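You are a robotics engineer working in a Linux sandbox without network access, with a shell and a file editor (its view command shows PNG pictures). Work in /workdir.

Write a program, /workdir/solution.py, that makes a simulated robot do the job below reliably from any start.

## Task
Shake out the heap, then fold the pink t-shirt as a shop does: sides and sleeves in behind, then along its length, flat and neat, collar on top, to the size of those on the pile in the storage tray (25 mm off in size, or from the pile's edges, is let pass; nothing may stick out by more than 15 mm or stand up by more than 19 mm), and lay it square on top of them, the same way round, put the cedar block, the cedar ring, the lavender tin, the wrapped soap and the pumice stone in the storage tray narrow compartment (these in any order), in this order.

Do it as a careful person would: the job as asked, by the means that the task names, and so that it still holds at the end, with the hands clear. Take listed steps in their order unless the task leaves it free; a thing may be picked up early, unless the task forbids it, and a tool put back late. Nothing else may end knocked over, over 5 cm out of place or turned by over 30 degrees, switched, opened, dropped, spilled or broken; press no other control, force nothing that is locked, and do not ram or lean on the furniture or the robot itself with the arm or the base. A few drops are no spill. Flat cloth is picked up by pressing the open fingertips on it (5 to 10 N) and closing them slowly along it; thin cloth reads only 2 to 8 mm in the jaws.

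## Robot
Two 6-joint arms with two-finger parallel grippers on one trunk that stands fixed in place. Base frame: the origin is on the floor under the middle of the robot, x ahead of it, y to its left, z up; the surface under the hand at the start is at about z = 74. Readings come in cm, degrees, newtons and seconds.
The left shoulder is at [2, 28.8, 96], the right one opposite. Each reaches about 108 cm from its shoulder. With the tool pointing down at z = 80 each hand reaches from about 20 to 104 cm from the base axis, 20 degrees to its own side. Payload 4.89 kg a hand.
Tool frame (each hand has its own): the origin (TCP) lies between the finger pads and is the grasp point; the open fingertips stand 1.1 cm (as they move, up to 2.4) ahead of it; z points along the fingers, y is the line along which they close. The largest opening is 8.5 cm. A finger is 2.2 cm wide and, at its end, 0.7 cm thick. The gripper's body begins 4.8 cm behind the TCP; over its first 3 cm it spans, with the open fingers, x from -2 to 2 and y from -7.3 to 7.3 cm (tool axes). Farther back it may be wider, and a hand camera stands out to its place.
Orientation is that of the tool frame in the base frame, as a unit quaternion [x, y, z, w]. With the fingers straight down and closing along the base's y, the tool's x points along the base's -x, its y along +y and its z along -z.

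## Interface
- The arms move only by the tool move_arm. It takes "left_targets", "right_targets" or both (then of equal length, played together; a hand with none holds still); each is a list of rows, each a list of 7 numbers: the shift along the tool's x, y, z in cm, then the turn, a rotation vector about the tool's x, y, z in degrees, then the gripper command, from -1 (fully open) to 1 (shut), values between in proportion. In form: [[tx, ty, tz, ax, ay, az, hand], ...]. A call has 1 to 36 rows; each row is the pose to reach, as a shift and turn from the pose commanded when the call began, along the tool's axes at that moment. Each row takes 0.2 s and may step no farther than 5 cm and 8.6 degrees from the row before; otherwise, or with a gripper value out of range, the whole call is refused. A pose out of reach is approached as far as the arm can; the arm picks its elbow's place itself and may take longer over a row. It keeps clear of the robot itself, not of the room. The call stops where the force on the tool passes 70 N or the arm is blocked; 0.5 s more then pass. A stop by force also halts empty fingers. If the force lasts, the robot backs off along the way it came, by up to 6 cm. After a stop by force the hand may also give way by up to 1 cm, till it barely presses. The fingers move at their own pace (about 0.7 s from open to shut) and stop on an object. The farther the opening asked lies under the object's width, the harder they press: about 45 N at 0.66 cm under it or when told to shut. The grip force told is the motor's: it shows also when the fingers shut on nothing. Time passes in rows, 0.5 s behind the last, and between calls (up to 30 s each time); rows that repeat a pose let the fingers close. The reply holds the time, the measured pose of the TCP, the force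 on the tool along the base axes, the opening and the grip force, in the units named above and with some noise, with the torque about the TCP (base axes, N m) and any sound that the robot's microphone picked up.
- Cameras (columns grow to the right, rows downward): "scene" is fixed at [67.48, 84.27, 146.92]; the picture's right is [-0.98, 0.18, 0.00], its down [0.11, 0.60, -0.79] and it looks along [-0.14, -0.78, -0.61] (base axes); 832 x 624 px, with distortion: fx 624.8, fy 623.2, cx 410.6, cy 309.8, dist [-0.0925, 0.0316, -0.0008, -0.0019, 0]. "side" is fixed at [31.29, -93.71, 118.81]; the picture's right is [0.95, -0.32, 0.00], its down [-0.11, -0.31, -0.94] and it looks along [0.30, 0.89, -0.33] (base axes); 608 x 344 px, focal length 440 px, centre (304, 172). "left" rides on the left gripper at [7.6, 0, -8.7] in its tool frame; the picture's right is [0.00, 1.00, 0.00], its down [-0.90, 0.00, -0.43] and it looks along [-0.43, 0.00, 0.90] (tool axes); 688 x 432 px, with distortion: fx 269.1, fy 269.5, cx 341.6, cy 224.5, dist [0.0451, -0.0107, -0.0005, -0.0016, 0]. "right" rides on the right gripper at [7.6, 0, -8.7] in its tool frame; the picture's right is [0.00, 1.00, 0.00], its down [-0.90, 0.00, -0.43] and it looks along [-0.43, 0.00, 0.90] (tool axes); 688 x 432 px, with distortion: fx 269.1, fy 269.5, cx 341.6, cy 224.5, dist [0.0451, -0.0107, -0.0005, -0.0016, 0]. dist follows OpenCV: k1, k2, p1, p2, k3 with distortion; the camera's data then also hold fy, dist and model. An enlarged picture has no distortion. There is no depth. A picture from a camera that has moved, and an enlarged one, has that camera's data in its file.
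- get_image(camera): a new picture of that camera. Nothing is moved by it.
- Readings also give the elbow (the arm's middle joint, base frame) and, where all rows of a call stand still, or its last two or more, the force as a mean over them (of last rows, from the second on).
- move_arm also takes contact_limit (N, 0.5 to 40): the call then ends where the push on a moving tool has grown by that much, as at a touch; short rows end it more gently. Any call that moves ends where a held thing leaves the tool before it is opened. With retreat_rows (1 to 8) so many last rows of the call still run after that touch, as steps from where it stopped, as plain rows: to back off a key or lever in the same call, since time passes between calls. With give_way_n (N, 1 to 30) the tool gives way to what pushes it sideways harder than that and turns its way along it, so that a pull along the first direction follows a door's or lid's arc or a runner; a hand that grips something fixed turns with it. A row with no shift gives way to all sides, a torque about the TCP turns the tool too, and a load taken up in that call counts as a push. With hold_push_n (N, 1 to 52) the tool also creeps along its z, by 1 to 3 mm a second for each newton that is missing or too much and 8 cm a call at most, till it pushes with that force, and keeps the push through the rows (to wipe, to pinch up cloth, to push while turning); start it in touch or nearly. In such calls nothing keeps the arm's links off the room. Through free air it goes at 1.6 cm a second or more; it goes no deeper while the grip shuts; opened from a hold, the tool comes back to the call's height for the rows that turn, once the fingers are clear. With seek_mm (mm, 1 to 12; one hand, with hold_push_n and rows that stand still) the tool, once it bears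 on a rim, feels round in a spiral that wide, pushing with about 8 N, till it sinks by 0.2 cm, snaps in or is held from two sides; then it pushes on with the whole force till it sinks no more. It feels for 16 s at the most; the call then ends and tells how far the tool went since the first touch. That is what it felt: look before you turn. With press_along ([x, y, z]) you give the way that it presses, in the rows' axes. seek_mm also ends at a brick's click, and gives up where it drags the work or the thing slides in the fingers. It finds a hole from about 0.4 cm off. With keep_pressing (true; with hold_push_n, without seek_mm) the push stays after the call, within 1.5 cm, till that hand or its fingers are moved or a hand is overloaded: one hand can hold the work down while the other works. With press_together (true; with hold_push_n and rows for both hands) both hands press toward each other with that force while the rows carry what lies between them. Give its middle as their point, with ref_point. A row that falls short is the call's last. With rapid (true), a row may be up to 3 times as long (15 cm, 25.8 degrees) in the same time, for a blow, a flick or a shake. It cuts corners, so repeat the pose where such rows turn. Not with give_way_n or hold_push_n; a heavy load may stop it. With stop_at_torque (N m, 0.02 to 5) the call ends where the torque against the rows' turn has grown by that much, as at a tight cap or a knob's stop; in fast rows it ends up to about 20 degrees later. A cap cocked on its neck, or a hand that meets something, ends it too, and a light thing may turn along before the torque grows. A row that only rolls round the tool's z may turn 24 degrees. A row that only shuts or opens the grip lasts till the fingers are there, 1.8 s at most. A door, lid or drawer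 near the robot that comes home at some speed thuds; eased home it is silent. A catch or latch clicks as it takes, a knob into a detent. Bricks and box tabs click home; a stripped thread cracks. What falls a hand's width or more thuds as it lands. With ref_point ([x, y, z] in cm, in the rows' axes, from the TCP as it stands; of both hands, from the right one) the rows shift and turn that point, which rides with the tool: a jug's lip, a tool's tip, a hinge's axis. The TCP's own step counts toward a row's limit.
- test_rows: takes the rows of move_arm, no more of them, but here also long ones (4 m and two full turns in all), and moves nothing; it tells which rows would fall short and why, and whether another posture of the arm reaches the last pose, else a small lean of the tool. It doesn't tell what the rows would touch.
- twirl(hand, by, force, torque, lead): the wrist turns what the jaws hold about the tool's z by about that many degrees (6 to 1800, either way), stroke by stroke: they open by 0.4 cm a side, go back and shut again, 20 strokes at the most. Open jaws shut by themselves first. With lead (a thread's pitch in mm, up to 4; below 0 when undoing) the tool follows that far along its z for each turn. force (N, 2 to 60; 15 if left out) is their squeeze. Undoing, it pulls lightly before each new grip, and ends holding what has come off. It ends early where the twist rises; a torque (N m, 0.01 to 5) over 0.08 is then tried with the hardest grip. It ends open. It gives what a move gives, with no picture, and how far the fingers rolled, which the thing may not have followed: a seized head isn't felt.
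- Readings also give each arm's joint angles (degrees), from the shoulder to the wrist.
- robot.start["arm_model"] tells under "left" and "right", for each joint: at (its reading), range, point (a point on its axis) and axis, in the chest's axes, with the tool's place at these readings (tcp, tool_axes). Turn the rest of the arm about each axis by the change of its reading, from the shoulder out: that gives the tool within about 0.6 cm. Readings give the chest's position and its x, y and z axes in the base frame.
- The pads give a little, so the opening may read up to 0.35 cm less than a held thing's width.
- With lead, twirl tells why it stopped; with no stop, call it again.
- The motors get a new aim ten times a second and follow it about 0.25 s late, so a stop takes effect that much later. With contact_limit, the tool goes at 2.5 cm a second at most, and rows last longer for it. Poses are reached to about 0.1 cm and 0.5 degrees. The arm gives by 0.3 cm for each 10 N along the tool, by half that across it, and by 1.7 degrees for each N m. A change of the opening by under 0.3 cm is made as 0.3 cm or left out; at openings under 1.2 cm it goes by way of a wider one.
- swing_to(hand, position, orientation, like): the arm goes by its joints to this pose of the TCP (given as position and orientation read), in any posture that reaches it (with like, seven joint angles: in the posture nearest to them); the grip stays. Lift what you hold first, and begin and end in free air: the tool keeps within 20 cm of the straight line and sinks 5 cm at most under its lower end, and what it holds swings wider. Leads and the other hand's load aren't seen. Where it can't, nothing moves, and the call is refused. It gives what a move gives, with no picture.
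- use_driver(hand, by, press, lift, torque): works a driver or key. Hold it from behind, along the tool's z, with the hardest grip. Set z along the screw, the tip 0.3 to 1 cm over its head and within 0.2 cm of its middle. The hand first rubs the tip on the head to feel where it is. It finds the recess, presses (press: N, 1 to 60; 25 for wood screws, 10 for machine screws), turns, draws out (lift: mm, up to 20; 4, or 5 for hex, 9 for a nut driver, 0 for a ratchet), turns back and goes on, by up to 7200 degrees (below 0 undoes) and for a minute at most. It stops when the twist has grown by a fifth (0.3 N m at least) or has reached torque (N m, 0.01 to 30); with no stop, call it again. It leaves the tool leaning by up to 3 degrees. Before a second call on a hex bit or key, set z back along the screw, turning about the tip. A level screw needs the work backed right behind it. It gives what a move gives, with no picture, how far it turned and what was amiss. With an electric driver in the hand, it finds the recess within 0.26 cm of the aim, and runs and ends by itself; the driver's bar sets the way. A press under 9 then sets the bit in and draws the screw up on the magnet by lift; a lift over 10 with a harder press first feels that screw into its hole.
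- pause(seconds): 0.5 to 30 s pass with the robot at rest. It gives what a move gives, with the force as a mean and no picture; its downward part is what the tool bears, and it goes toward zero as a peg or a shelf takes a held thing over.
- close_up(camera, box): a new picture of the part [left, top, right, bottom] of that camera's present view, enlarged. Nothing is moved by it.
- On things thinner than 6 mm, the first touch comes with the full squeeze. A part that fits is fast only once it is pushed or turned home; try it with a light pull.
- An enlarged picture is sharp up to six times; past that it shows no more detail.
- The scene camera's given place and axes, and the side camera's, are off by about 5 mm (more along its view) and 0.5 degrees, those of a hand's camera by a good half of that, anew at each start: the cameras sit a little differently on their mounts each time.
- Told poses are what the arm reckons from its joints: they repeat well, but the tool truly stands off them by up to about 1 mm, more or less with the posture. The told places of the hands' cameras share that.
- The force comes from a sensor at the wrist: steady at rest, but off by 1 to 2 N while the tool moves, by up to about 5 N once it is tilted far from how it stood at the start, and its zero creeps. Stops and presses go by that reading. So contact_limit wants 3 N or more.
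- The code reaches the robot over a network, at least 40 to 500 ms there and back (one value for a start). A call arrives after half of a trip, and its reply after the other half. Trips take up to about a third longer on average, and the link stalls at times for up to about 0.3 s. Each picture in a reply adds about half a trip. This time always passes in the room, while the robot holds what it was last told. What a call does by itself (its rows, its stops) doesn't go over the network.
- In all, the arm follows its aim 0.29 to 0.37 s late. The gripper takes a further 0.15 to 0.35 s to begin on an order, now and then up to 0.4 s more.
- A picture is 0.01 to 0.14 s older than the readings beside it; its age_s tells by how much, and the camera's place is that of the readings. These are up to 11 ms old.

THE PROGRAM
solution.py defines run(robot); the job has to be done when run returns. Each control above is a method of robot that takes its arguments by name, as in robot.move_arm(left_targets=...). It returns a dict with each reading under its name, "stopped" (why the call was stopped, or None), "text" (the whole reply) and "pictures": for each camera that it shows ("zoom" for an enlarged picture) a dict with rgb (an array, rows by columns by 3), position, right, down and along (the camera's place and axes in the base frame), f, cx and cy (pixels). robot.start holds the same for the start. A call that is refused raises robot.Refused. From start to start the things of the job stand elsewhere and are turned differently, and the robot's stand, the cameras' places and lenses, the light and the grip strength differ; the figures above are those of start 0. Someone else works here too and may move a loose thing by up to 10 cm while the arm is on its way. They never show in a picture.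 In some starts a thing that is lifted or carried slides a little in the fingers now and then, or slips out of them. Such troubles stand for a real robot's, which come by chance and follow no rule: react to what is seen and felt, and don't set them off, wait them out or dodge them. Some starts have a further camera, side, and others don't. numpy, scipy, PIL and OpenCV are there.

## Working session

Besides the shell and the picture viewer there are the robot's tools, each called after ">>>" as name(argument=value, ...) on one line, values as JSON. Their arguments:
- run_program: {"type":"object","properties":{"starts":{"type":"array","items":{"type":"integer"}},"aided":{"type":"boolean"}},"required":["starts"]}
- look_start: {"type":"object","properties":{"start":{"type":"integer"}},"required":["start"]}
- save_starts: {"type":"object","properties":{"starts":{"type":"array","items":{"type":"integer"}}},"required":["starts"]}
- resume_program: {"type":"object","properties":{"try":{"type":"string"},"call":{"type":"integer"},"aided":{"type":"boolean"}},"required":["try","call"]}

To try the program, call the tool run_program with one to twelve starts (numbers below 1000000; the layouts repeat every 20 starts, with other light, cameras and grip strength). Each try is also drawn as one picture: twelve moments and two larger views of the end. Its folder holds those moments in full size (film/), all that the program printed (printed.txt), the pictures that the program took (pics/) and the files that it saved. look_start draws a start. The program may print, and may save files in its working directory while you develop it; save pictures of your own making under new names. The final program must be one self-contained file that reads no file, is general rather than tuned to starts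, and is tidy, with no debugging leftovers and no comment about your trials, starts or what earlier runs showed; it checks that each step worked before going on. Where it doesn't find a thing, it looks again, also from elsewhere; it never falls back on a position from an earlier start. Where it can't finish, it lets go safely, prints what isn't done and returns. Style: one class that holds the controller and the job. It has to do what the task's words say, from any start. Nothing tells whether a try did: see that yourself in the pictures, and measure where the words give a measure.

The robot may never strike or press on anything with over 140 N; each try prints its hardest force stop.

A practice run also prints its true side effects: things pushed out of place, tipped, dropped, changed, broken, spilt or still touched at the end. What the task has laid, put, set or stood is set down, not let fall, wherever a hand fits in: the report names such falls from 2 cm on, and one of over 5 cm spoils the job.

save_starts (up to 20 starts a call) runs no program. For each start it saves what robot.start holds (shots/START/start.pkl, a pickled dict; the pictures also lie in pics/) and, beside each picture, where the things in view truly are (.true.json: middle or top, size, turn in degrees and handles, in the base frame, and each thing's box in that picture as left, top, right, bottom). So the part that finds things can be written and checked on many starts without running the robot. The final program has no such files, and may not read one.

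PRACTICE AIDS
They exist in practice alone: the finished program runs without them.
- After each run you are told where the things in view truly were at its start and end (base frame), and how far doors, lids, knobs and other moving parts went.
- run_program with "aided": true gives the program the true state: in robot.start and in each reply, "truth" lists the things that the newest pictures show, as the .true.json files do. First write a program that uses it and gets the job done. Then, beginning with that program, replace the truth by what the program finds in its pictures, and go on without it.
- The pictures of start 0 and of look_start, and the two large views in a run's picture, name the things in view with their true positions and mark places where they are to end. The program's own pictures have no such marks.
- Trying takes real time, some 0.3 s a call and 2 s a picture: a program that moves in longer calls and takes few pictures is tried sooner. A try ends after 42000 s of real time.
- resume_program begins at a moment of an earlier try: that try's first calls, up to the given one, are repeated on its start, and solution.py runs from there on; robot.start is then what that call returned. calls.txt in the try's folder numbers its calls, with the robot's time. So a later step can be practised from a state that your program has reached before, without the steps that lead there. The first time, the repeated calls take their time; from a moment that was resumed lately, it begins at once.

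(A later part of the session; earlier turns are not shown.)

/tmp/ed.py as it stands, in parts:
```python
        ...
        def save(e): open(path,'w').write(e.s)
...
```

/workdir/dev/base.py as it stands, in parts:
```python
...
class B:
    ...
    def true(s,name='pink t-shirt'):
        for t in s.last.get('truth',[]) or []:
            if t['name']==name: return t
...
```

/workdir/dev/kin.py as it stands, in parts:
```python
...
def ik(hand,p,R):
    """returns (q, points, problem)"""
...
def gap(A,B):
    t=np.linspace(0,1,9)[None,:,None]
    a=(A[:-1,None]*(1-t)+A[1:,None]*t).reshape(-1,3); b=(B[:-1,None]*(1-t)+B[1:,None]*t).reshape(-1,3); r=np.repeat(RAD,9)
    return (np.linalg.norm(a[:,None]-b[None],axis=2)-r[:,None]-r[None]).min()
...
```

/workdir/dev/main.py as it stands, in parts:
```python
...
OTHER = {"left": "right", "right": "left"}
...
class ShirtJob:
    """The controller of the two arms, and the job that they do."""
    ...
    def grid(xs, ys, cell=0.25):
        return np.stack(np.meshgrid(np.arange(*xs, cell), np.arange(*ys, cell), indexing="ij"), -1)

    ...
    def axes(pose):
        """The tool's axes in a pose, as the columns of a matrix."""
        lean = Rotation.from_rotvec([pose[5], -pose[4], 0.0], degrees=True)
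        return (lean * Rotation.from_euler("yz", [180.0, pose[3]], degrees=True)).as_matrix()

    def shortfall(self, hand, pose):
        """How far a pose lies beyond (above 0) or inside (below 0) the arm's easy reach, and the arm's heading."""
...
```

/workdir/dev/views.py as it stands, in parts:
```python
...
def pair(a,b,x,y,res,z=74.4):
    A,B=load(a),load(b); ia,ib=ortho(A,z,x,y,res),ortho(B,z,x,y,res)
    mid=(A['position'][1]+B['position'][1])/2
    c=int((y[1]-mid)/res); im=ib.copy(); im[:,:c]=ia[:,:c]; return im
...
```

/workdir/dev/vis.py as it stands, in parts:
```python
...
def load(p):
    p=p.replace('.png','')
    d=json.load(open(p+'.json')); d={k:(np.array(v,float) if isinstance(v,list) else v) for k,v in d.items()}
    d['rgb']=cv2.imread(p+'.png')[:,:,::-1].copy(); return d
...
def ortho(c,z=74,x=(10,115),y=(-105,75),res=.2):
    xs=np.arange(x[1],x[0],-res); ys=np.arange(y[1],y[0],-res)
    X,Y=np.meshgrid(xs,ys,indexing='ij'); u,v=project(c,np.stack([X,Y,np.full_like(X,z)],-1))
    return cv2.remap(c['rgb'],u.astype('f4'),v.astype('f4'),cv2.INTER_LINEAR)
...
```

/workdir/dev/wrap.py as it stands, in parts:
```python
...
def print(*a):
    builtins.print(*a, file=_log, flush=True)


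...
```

View /workdir/runs/012_start7/film.png

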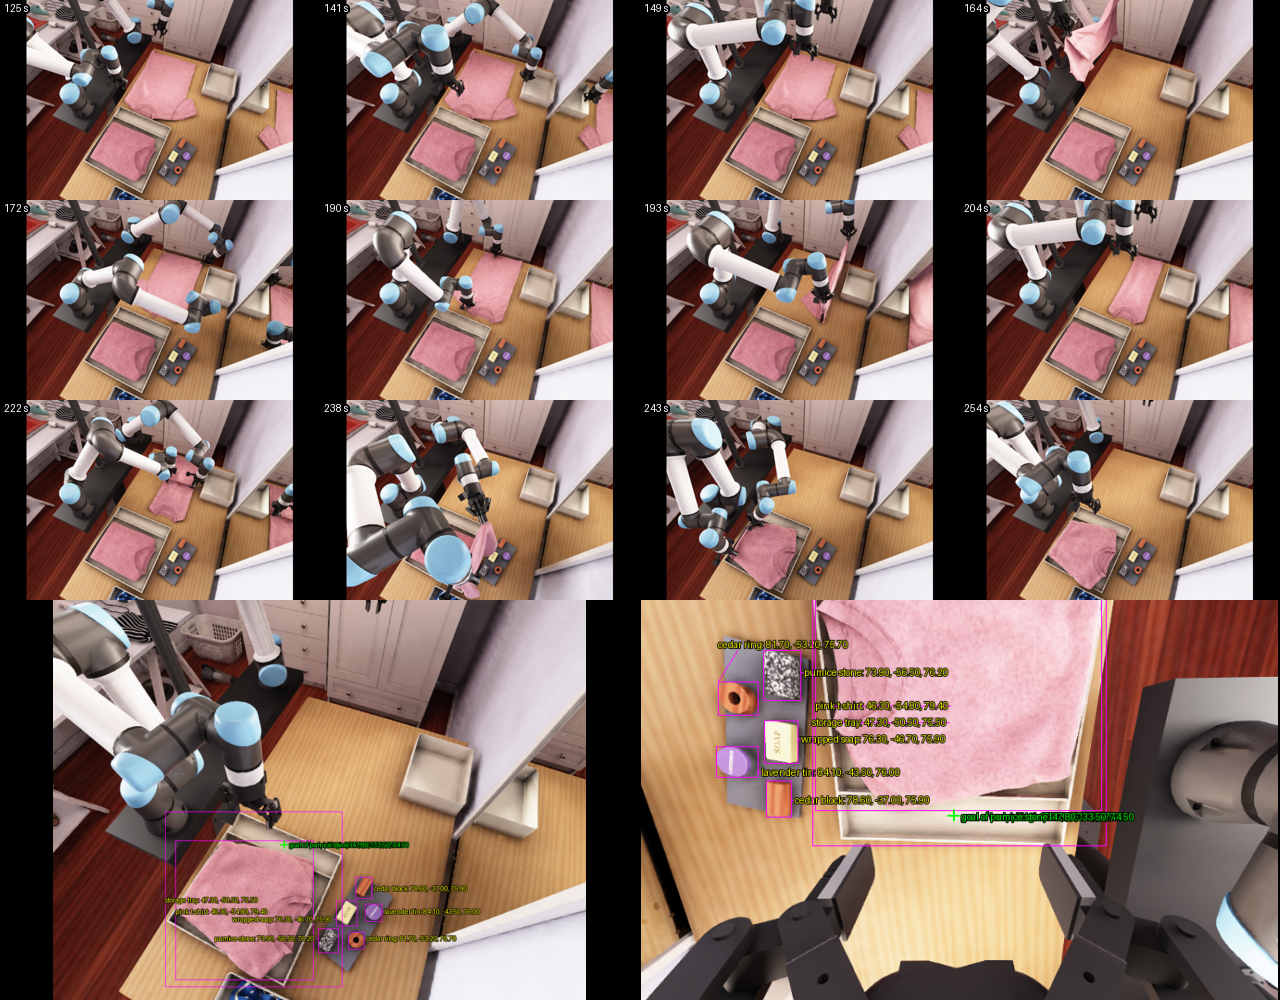

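```bash
cd /workdir; python3 -c "
import sys; sys.path.insert(0,'dev')
from views import *
d='runs/012_start7/pics/'
x,y=(40,85),(-32,48)
a=grid(pair(d+'118_left.png',d+'119_right.png',x,y,.1),x,y,.1)
x,y=(22,72),(-78,-30)
b=grid(ortho(load(d+'122_right'),78,x,y,.1),x,y,.1)
c=grid(ortho(load(d+'142_zoom'),79.5,x,y,.1),x,y,.1)
sc=lambda f: load(d+f)['rgb']
top=np.hstack([a,cv2.resize(sc('146_scene')[300:624,130:520],(541,450))])
r=np.hstack([b,c,cv2.resize(sc('134_side')[:,300:],(381,500))])
low=np.hstack([cv2.resize(sc('147_side')[180:,120:],(900,302)),cv2.resize(sc('133_scene')[150:600,100:560],(441,302))])
save('dev/o.png',np.vstack([top,r,low]))
"
```

```text
(no output)
```

View /workdir/dev/o.png

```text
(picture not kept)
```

```bash
cd /workdir
python3 - <<'EOF'
import json,glob
for s in (0,7,9):
    f=sorted(glob.glob(f'/workdir/shots/{s}/pics/*scene*.true.json'))[0]
    d=json.load(open(f))
    d=d if isinstance(d,list) else d.get('things',d)
    for t in d:
        if 'shirt' in t['name'] or 'goal' in t['name']: print(s,t)
EOF
ls shots/0/pics; cat /tmp/g.py; cat dev/kin.py
```

```text
0 {'name': 'pink t-shirt', 'centre': [47.7, 7.8, 78.4], 'corners': [[41.1, -6.7, 74.7], [58.5, 0.6, 75.0], [54.0, 15.3, 80.1], [38.7, 14.8, 74.3]], 'top_z': 88.4, 'own_corners': [[38.3, 7.0, 74.3], [48.7, 9.6, 74.2], [39.6, -4.8, 75.2], [40.8, 13.7, 74.1]], 'lies_open': 0.12, 'neck': [58.6, 4.6, 74.4], 'box': [375, 297, 508, 397]}
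0 {'name': 'folded pink t-shirt', 'centre': [47.3, -44.8, 77.4], 'size': [28.6, 37.2, 2.0], 'yaw': -92.0, 'tilt': 0, 'foot_top_z': [76.5, 78.4], 'box': [319, 180, 482, 247]}
0 {'name': 'folded pink t-shirt', 'centre': [48.2, -44.9, 75.4], 'size': [28.6, 37.2, 2.0], 'yaw': -94.0, 'tilt': 0, 'foot_top_z': [74.1, 76.7], 'box': [321, 210, 482, 254]}
7 {'name': 'pink t-shirt', 'centre': [49.3, -6.8, 78.4], 'corners': [[43.0, -14.3, 80.1], [58.3, -13.9, 74.3], [55.9, 7.7, 74.7], [38.5, 0.4, 75.0]], 'top_z': 88.4, 'own_corners': [[58.7, -6.0, 74.3], [48.3, -8.6, 74.2], [57.4, 5.7, 75.2], [56.2, -12.7, 74.1]], 'lies_open': 0.12, 'neck': [38.4, -3.6, 74.4], 'box': [368, 248, 457, 332]}
7 {'name': 'folded pink t-shirt', 'centre': [47.0, -54.8, 77.4], 'size': [28.6, 37.2, 2.0], 'yaw': -91.0, 'tilt': 0, 'foot_top_z': [76.5, 78.4], 'box': [197, 407, 404, 567]}
7 {'name': 'folded pink t-shirt', 'centre': [47.9, -54.8, 75.4], 'size': [28.6, 37.2, 2.0], 'yaw': -93.0, 'tilt': 0, 'foot_top_z': [74.1, 76.7]}
9 {'name': 'pink t-shirt', 'centre': [54.3, 8.2, 78.4], 'corners': [[48.0, 0.7, 80.1], [63.3, 1.2, 74.3], [60.9, 22.7, 74.7], [43.5, 15.4, 75.0]], 'top_z': 88.4, 'own_corners': [[63.7, 9.0, 74.3], [53.3, 6.4, 74.2], [62.4, 20.8, 75.2], [61.2, 2.3, 74.1]], 'lies_open': 0.12, 'neck': [43.4, 11.4, 74.4], 'box': [368, 255, 487, 392]}
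9 {'name': 'folded pink t-shirt', 'centre': [53.2, -38.8, 77.4], 'size': [28.6, 37.2, 2.0], 'yaw': -88.0, 'tilt': 0, 'foot_top_z': [76.5, 78.4], 'box': [262, 127, 406, 230]}
9 {'name': 'folded pink t-shirt', 'centre': [53.9, -38.4, 75.4], 'size': [28.6, 37.2, 2.0], 'yaw': -89.0, 'tilt': 0, 'foot_top_z': [74.1, 76.7], 'box': [265, 188, 411, 236]}
000_left.json
000_left.png
000_left.true.json
000_right.json
000_right.png
000_right.true.json
000_scene.json
000_scene.png
000_scene.true.json
000_side.json
000_side.png
000_side.true.json
import sys; sys.path.insert(0,"/workdir/dev")
import numpy as np, main, itertools
from kin import ik,gap
from mock import TABLE as TB
class R: start={}
J=main.ShirtJob(R())
def G(P):
    S={}
    for h,p in P.items():
        A=J.axes(p); S[h]=ik(h,p[:3]-2.5*A[:,2],A)
    if any(s[1] is None for s in S.values()): return -99
    return gap(S['left'][1],S['right'][1])
for sy in (-90,90):
  for ll,lr in ((0,0),(10,0),(0,10),(10,10),(15,15),(0,20),(20,0),(-10,10),(10,-10)):
    out=[]
    for x0,y1 in sorted(set(TB)):
        mid=y1-37; c=np.array([x0+36,mid-np.sign(sy)*4]); ac=J.heading(sy+90)
        P={h:J.pose(h,c+ac*10.5*s,74.5,0,-ac*s*l,level=True) for h,s,l in (('left',1,ll),('right',-1,lr))}
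        out.append(G(P))
    print(sy,ll,lr,np.round(out,1))
print(sorted(set(TB)))
import numpy as np
from scipy.spatial.transform import Rotation as Rot
def ik(hand,p,R):
    """returns (q, points, problem)"""
    p=np.array(p,float); R=np.array(R,float)
    if hand=='right':
        M=np.diag([1,-1,1.]); p=M@p; R=M@R@M
    b=np.array([6,42,96.]); w=p-R[:,2]*24.2-b; D=np.hypot(w[0],w[1]); bad=[]
    if D<13.5: return None,None,'axis'
    phi=np.arctan2(w[1],w[0])+np.arcsin(13.4/D)
    f=np.array([np.cos(phi),np.sin(phi),0]); l=np.array([-f[1],f[0],0]); z=R[:,2]
    a=np.cross(z,l); s=np.linalg.norm(a); a=a/max(s,1e-9)
    q6=np.degrees(np.arccos(np.clip(-z@l,-1,1)))
    w1=w-10*a; r,h=w1@f,w1[2]; d=np.hypot(r,h)
    c=(d*d-42.5**2-39.2**2)/(2*42.5*39.2)
    if c>np.cos(np.radians(2)): bad.append(f'reach+{d-81.68:.1f}')
    q4=np.arccos(np.clip(c,-1,1)); q2=np.arctan2(r,h)-np.arctan2(39.2*np.sin(q4),42.5+39.2*np.cos(q4))
    q5=np.degrees(q2+q4-np.arctan2(a@f,a[2]))+90
    if q5>300: q5-=360
    q7=np.degrees(np.arctan2(-R[:,0]@np.cross(-z,a),-R[:,0]@a))
    q=np.array([-np.degrees(phi),np.degrees(q2),np.degrees(q4),q5,q6,q7])
    for i,(lo,hi) in enumerate([(-170,170),(-95,112),(0,164),(-66,273),(12,168),(-175,175)]):
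        if not lo<=q[i]<=hi: bad.append(f'q{i}={q[i]:.0f}')
    e=b+42.5*(np.sin(q2)*f+np.cos(q2)*np.array([0,0,1.])); W1=b+r*f+np.array([0,0,h])
    pts=np.array([b-13.8*l,e-13.8*l,e,W1,W1-13.4*l,b+w,p-R[:,2]*8,p])
    if hand=='right': pts=pts*[1,-1,1]
    return q,pts,' '.join(bad)
RAD=np.array([6,6,5,5,5,4.8,2.5])
def gap(A,B):
    t=np.linspace(0,1,9)[None,:,None]
    a=(A[:-1,None]*(1-t)+A[1:,None]*t).reshape(-1,3); b=(B[:-1,None]*(1-t)+B[1:,None]*t).reshape(-1,3); r=np.repeat(RAD,9)
    return (np.linalg.norm(a[:,None]-b[None],axis=2)-r[:,None]-r[None]).min()
if __name__=='__main__':
    R=Rot.from_quat([0,1,0,0]).as_matrix()
    print(ik('left',[54.5,13.38,108.55],R)[0],ik('right',[57.82,-43.97,102.72],R)[0])
```

```bash
cd /workdir; cat > /tmp/g2.py <<'EOF'
import sys; sys.path.insert(0,"/workdir/dev")
import numpy as np, main
from kin import ik,gap
class R: start={}
J=main.ShirtJob(R())
def G(P):
    S={}
    for h,p in P.items():
        A=J.axes(p); S[h]=ik(h,p[:3]-2.5*A[:,2],A)
    if any(s[1] is None or s[2] for s in S.values()) or any(J.shortfall(h,p)[0] for h,p in P.items()): return -99
    return gap(S['left'][1],S['right'][1])
ys=np.arange(-30,50,5)
print(' '*26,ys)
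for far in ('left','right'):
  near=main.OTHER[far]
  for x0 in (18,28):
   for z,ly in ((74.5,7),(74.5,-7),(77,-30),(96,0)):
    out=[];best=[]
    for y in ys:
        c=x0+11+14
        r=[]
        for lf in (-10,0,10,20,30):
          for ln in (-10,0,10,20,30):
            P={far:np.array([c+11,y,z,0,-lf,ly]),near:np.array([c-11,y,z,0,ln,ly])}
            r.append((min(G(P),5)-.01*(abs(lf)+abs(ln)),lf,ln))
        b=max(r); best.append(f'{b[0]:.0f}:{b[1]},{b[2]}' if b[0]>-50 else 'x')
    print(far,x0,z,ly,' '.join(f'{y}={b}' for y,b in zip(ys,best)))
EOF
python3 /tmp/g2.py
```

```text
                           [-30 -25 -20 -15 -10  -5   0   5  10  15  20  25  30  35  40  45]
left 18 74.5 7 -30=3:0,-10 -25=5:0,0 -20=5:0,0 -15=5:0,0 -10=5:0,0 -5=5:0,0 0=5:10,0 5=5:10,0 10=5:10,0 15=5:10,0 20=5:10,0 25=5:10,0 30=5:10,0 35=5:10,0 40=5:20,-10 45=5:20,-10
left 18 74.5 -7 -30=5:0,0 -25=5:0,0 -20=5:0,0 -15=5:0,0 -10=5:10,0 -5=5:10,0 0=5:10,0 5=5:10,0 10=5:10,0 15=5:10,0 20=5:10,0 25=5:10,0 30=5:10,0 35=5:20,-10 40=3:10,0 45=x
left 18 77 -30 -30=5:0,0 -25=5:0,0 -20=5:0,0 -15=5:10,0 -10=5:10,0 -5=5:10,0 0=5:10,0 5=5:10,0 10=5:10,0 15=5:10,0 20=5:20,-10 25=5:20,-10 30=0:0,10 35=x 40=x 45=x
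left 18 96 0 -30=-0:-10,-10 -25=5:0,0 -20=5:0,0 -15=5:0,0 -10=5:0,0 -5=5:10,0 0=5:10,0 5=5:10,0 10=5:10,0 15=5:10,0 20=5:10,0 25=5:10,0 30=5:20,-10 35=3:20,-10 40=1:10,10 45=x
left 28 74.5 7 -30=x -25=5:-10,10 -20=5:0,0 -15=5:0,0 -10=5:10,0 -5=5:10,0 0=5:10,0 5=5:10,0 10=5:10,0 15=5:10,0 20=5:10,0 25=5:10,0 30=5:10,0 35=5:10,0 40=5:10,0 45=5:10,10
left 28 74.5 -7 -30=5:0,0 -25=5:0,0 -20=5:0,0 -15=5:10,0 -10=5:10,0 -5=5:10,0 0=5:10,0 5=5:10,0 10=5:10,0 15=5:10,0 20=5:10,0 25=5:10,0 30=5:10,0 35=5:10,0 40=4:0,20 45=x
left 28 77 -30 -30=5:0,0 -25=5:0,0 -20=5:10,0 -15=5:10,0 -10=5:10,0 -5=5:10,0 0=5:10,0 5=5:10,0 10=5:10,0 15=5:10,0 20=5:10,0 25=5:10,0 30=3:-10,20 35=x 40=x 45=x
left 28 96 0 -30=x -25=5:-10,10 -20=5:0,0 -15=5:0,0 -10=5:10,0 -5=5:10,0 0=5:10,0 5=5:10,0 10=5:10,0 15=5:10,0 20=5:10,0 25=5:10,0 30=5:10,10 35=3:0,20 40=2:0,20 45=x
right 18 74.5 7 -30=5:10,0 -25=5:10,0 -20=5:10,0 -15=5:10,0 -10=5:10,0 -5=5:10,0 0=5:10,0 5=5:10,0 10=5:10,0 15=5:0,0 20=5:0,0 25=5:0,0 30=5:0,0 35=3:0,-10 40=0:-10,-10 45=x
right 18 74.5 -7 -30=5:10,0 -25=5:10,0 -20=5:10,0 -15=5:10,0 -10=5:10,0 -5=5:10,0 0=5:10,0 5=5:0,0 10=5:0,0 15=5:0,0 20=5:0,0 25=5:0,0 30=3:0,-10 35=x 40=x 45=x
right 18 77 -30 -30=5:10,0 -25=5:10,0 -20=5:10,0 -15=5:10,0 -10=5:0,0 -5=5:0,0 0=5:0,0 5=5:0,0 10=5:0,0 15=5:0,0 20=0:-10,-10 25=x 30=x 35=x 40=x 45=x
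right 18 96 0 -30=5:20,-10 -25=5:10,0 -20=5:10,0 -15=5:10,0 -10=5:10,0 -5=5:10,0 0=5:10,0 5=5:10,0 10=5:0,0 15=5:0,0 20=5:0,0 25=5:0,0 30=-0:-10,-10 35=x 40=x 45=x
right 28 74.5 7 -30=5:10,0 -25=5:10,0 -20=5:10,0 -15=5:10,0 -10=5:10,0 -5=5:10,0 0=5:10,0 5=5:10,0 10=5:10,0 15=5:10,0 20=5:0,0 25=5:0,0 30=5:0,0 35=x 40=x 45=x
right 28 74.5 -7 -30=5:10,0 -25=5:10,0 -20=5:10,0 -15=5:10,0 -10=5:10,0 -5=5:10,0 0=5:10,0 5=5:10,0 10=5:10,0 15=5:0,0 20=5:0,0 25=5:-10,10 30=x 35=x 40=x 45=x
right 28 77 -30 -30=5:10,0 -25=5:10,0 -20=5:10,0 -15=5:10,0 -10=5:10,0 -5=5:0,0 0=5:0,0 5=5:0,0 10=5:0,0 15=5:-10,10 20=x 25=x 30=x 35=x 40=x 45=x
right 28 96 0 -30=5:10,10 -25=5:10,0 -20=5:10,0 -15=5:10,0 -10=5:10,0 -5=5:10,0 0=5:10,0 5=5:10,0 10=5:10,0 15=5:0,0 20=5:0,0 25=5:-10,10 30=x 35=x 40=x 45=x
```

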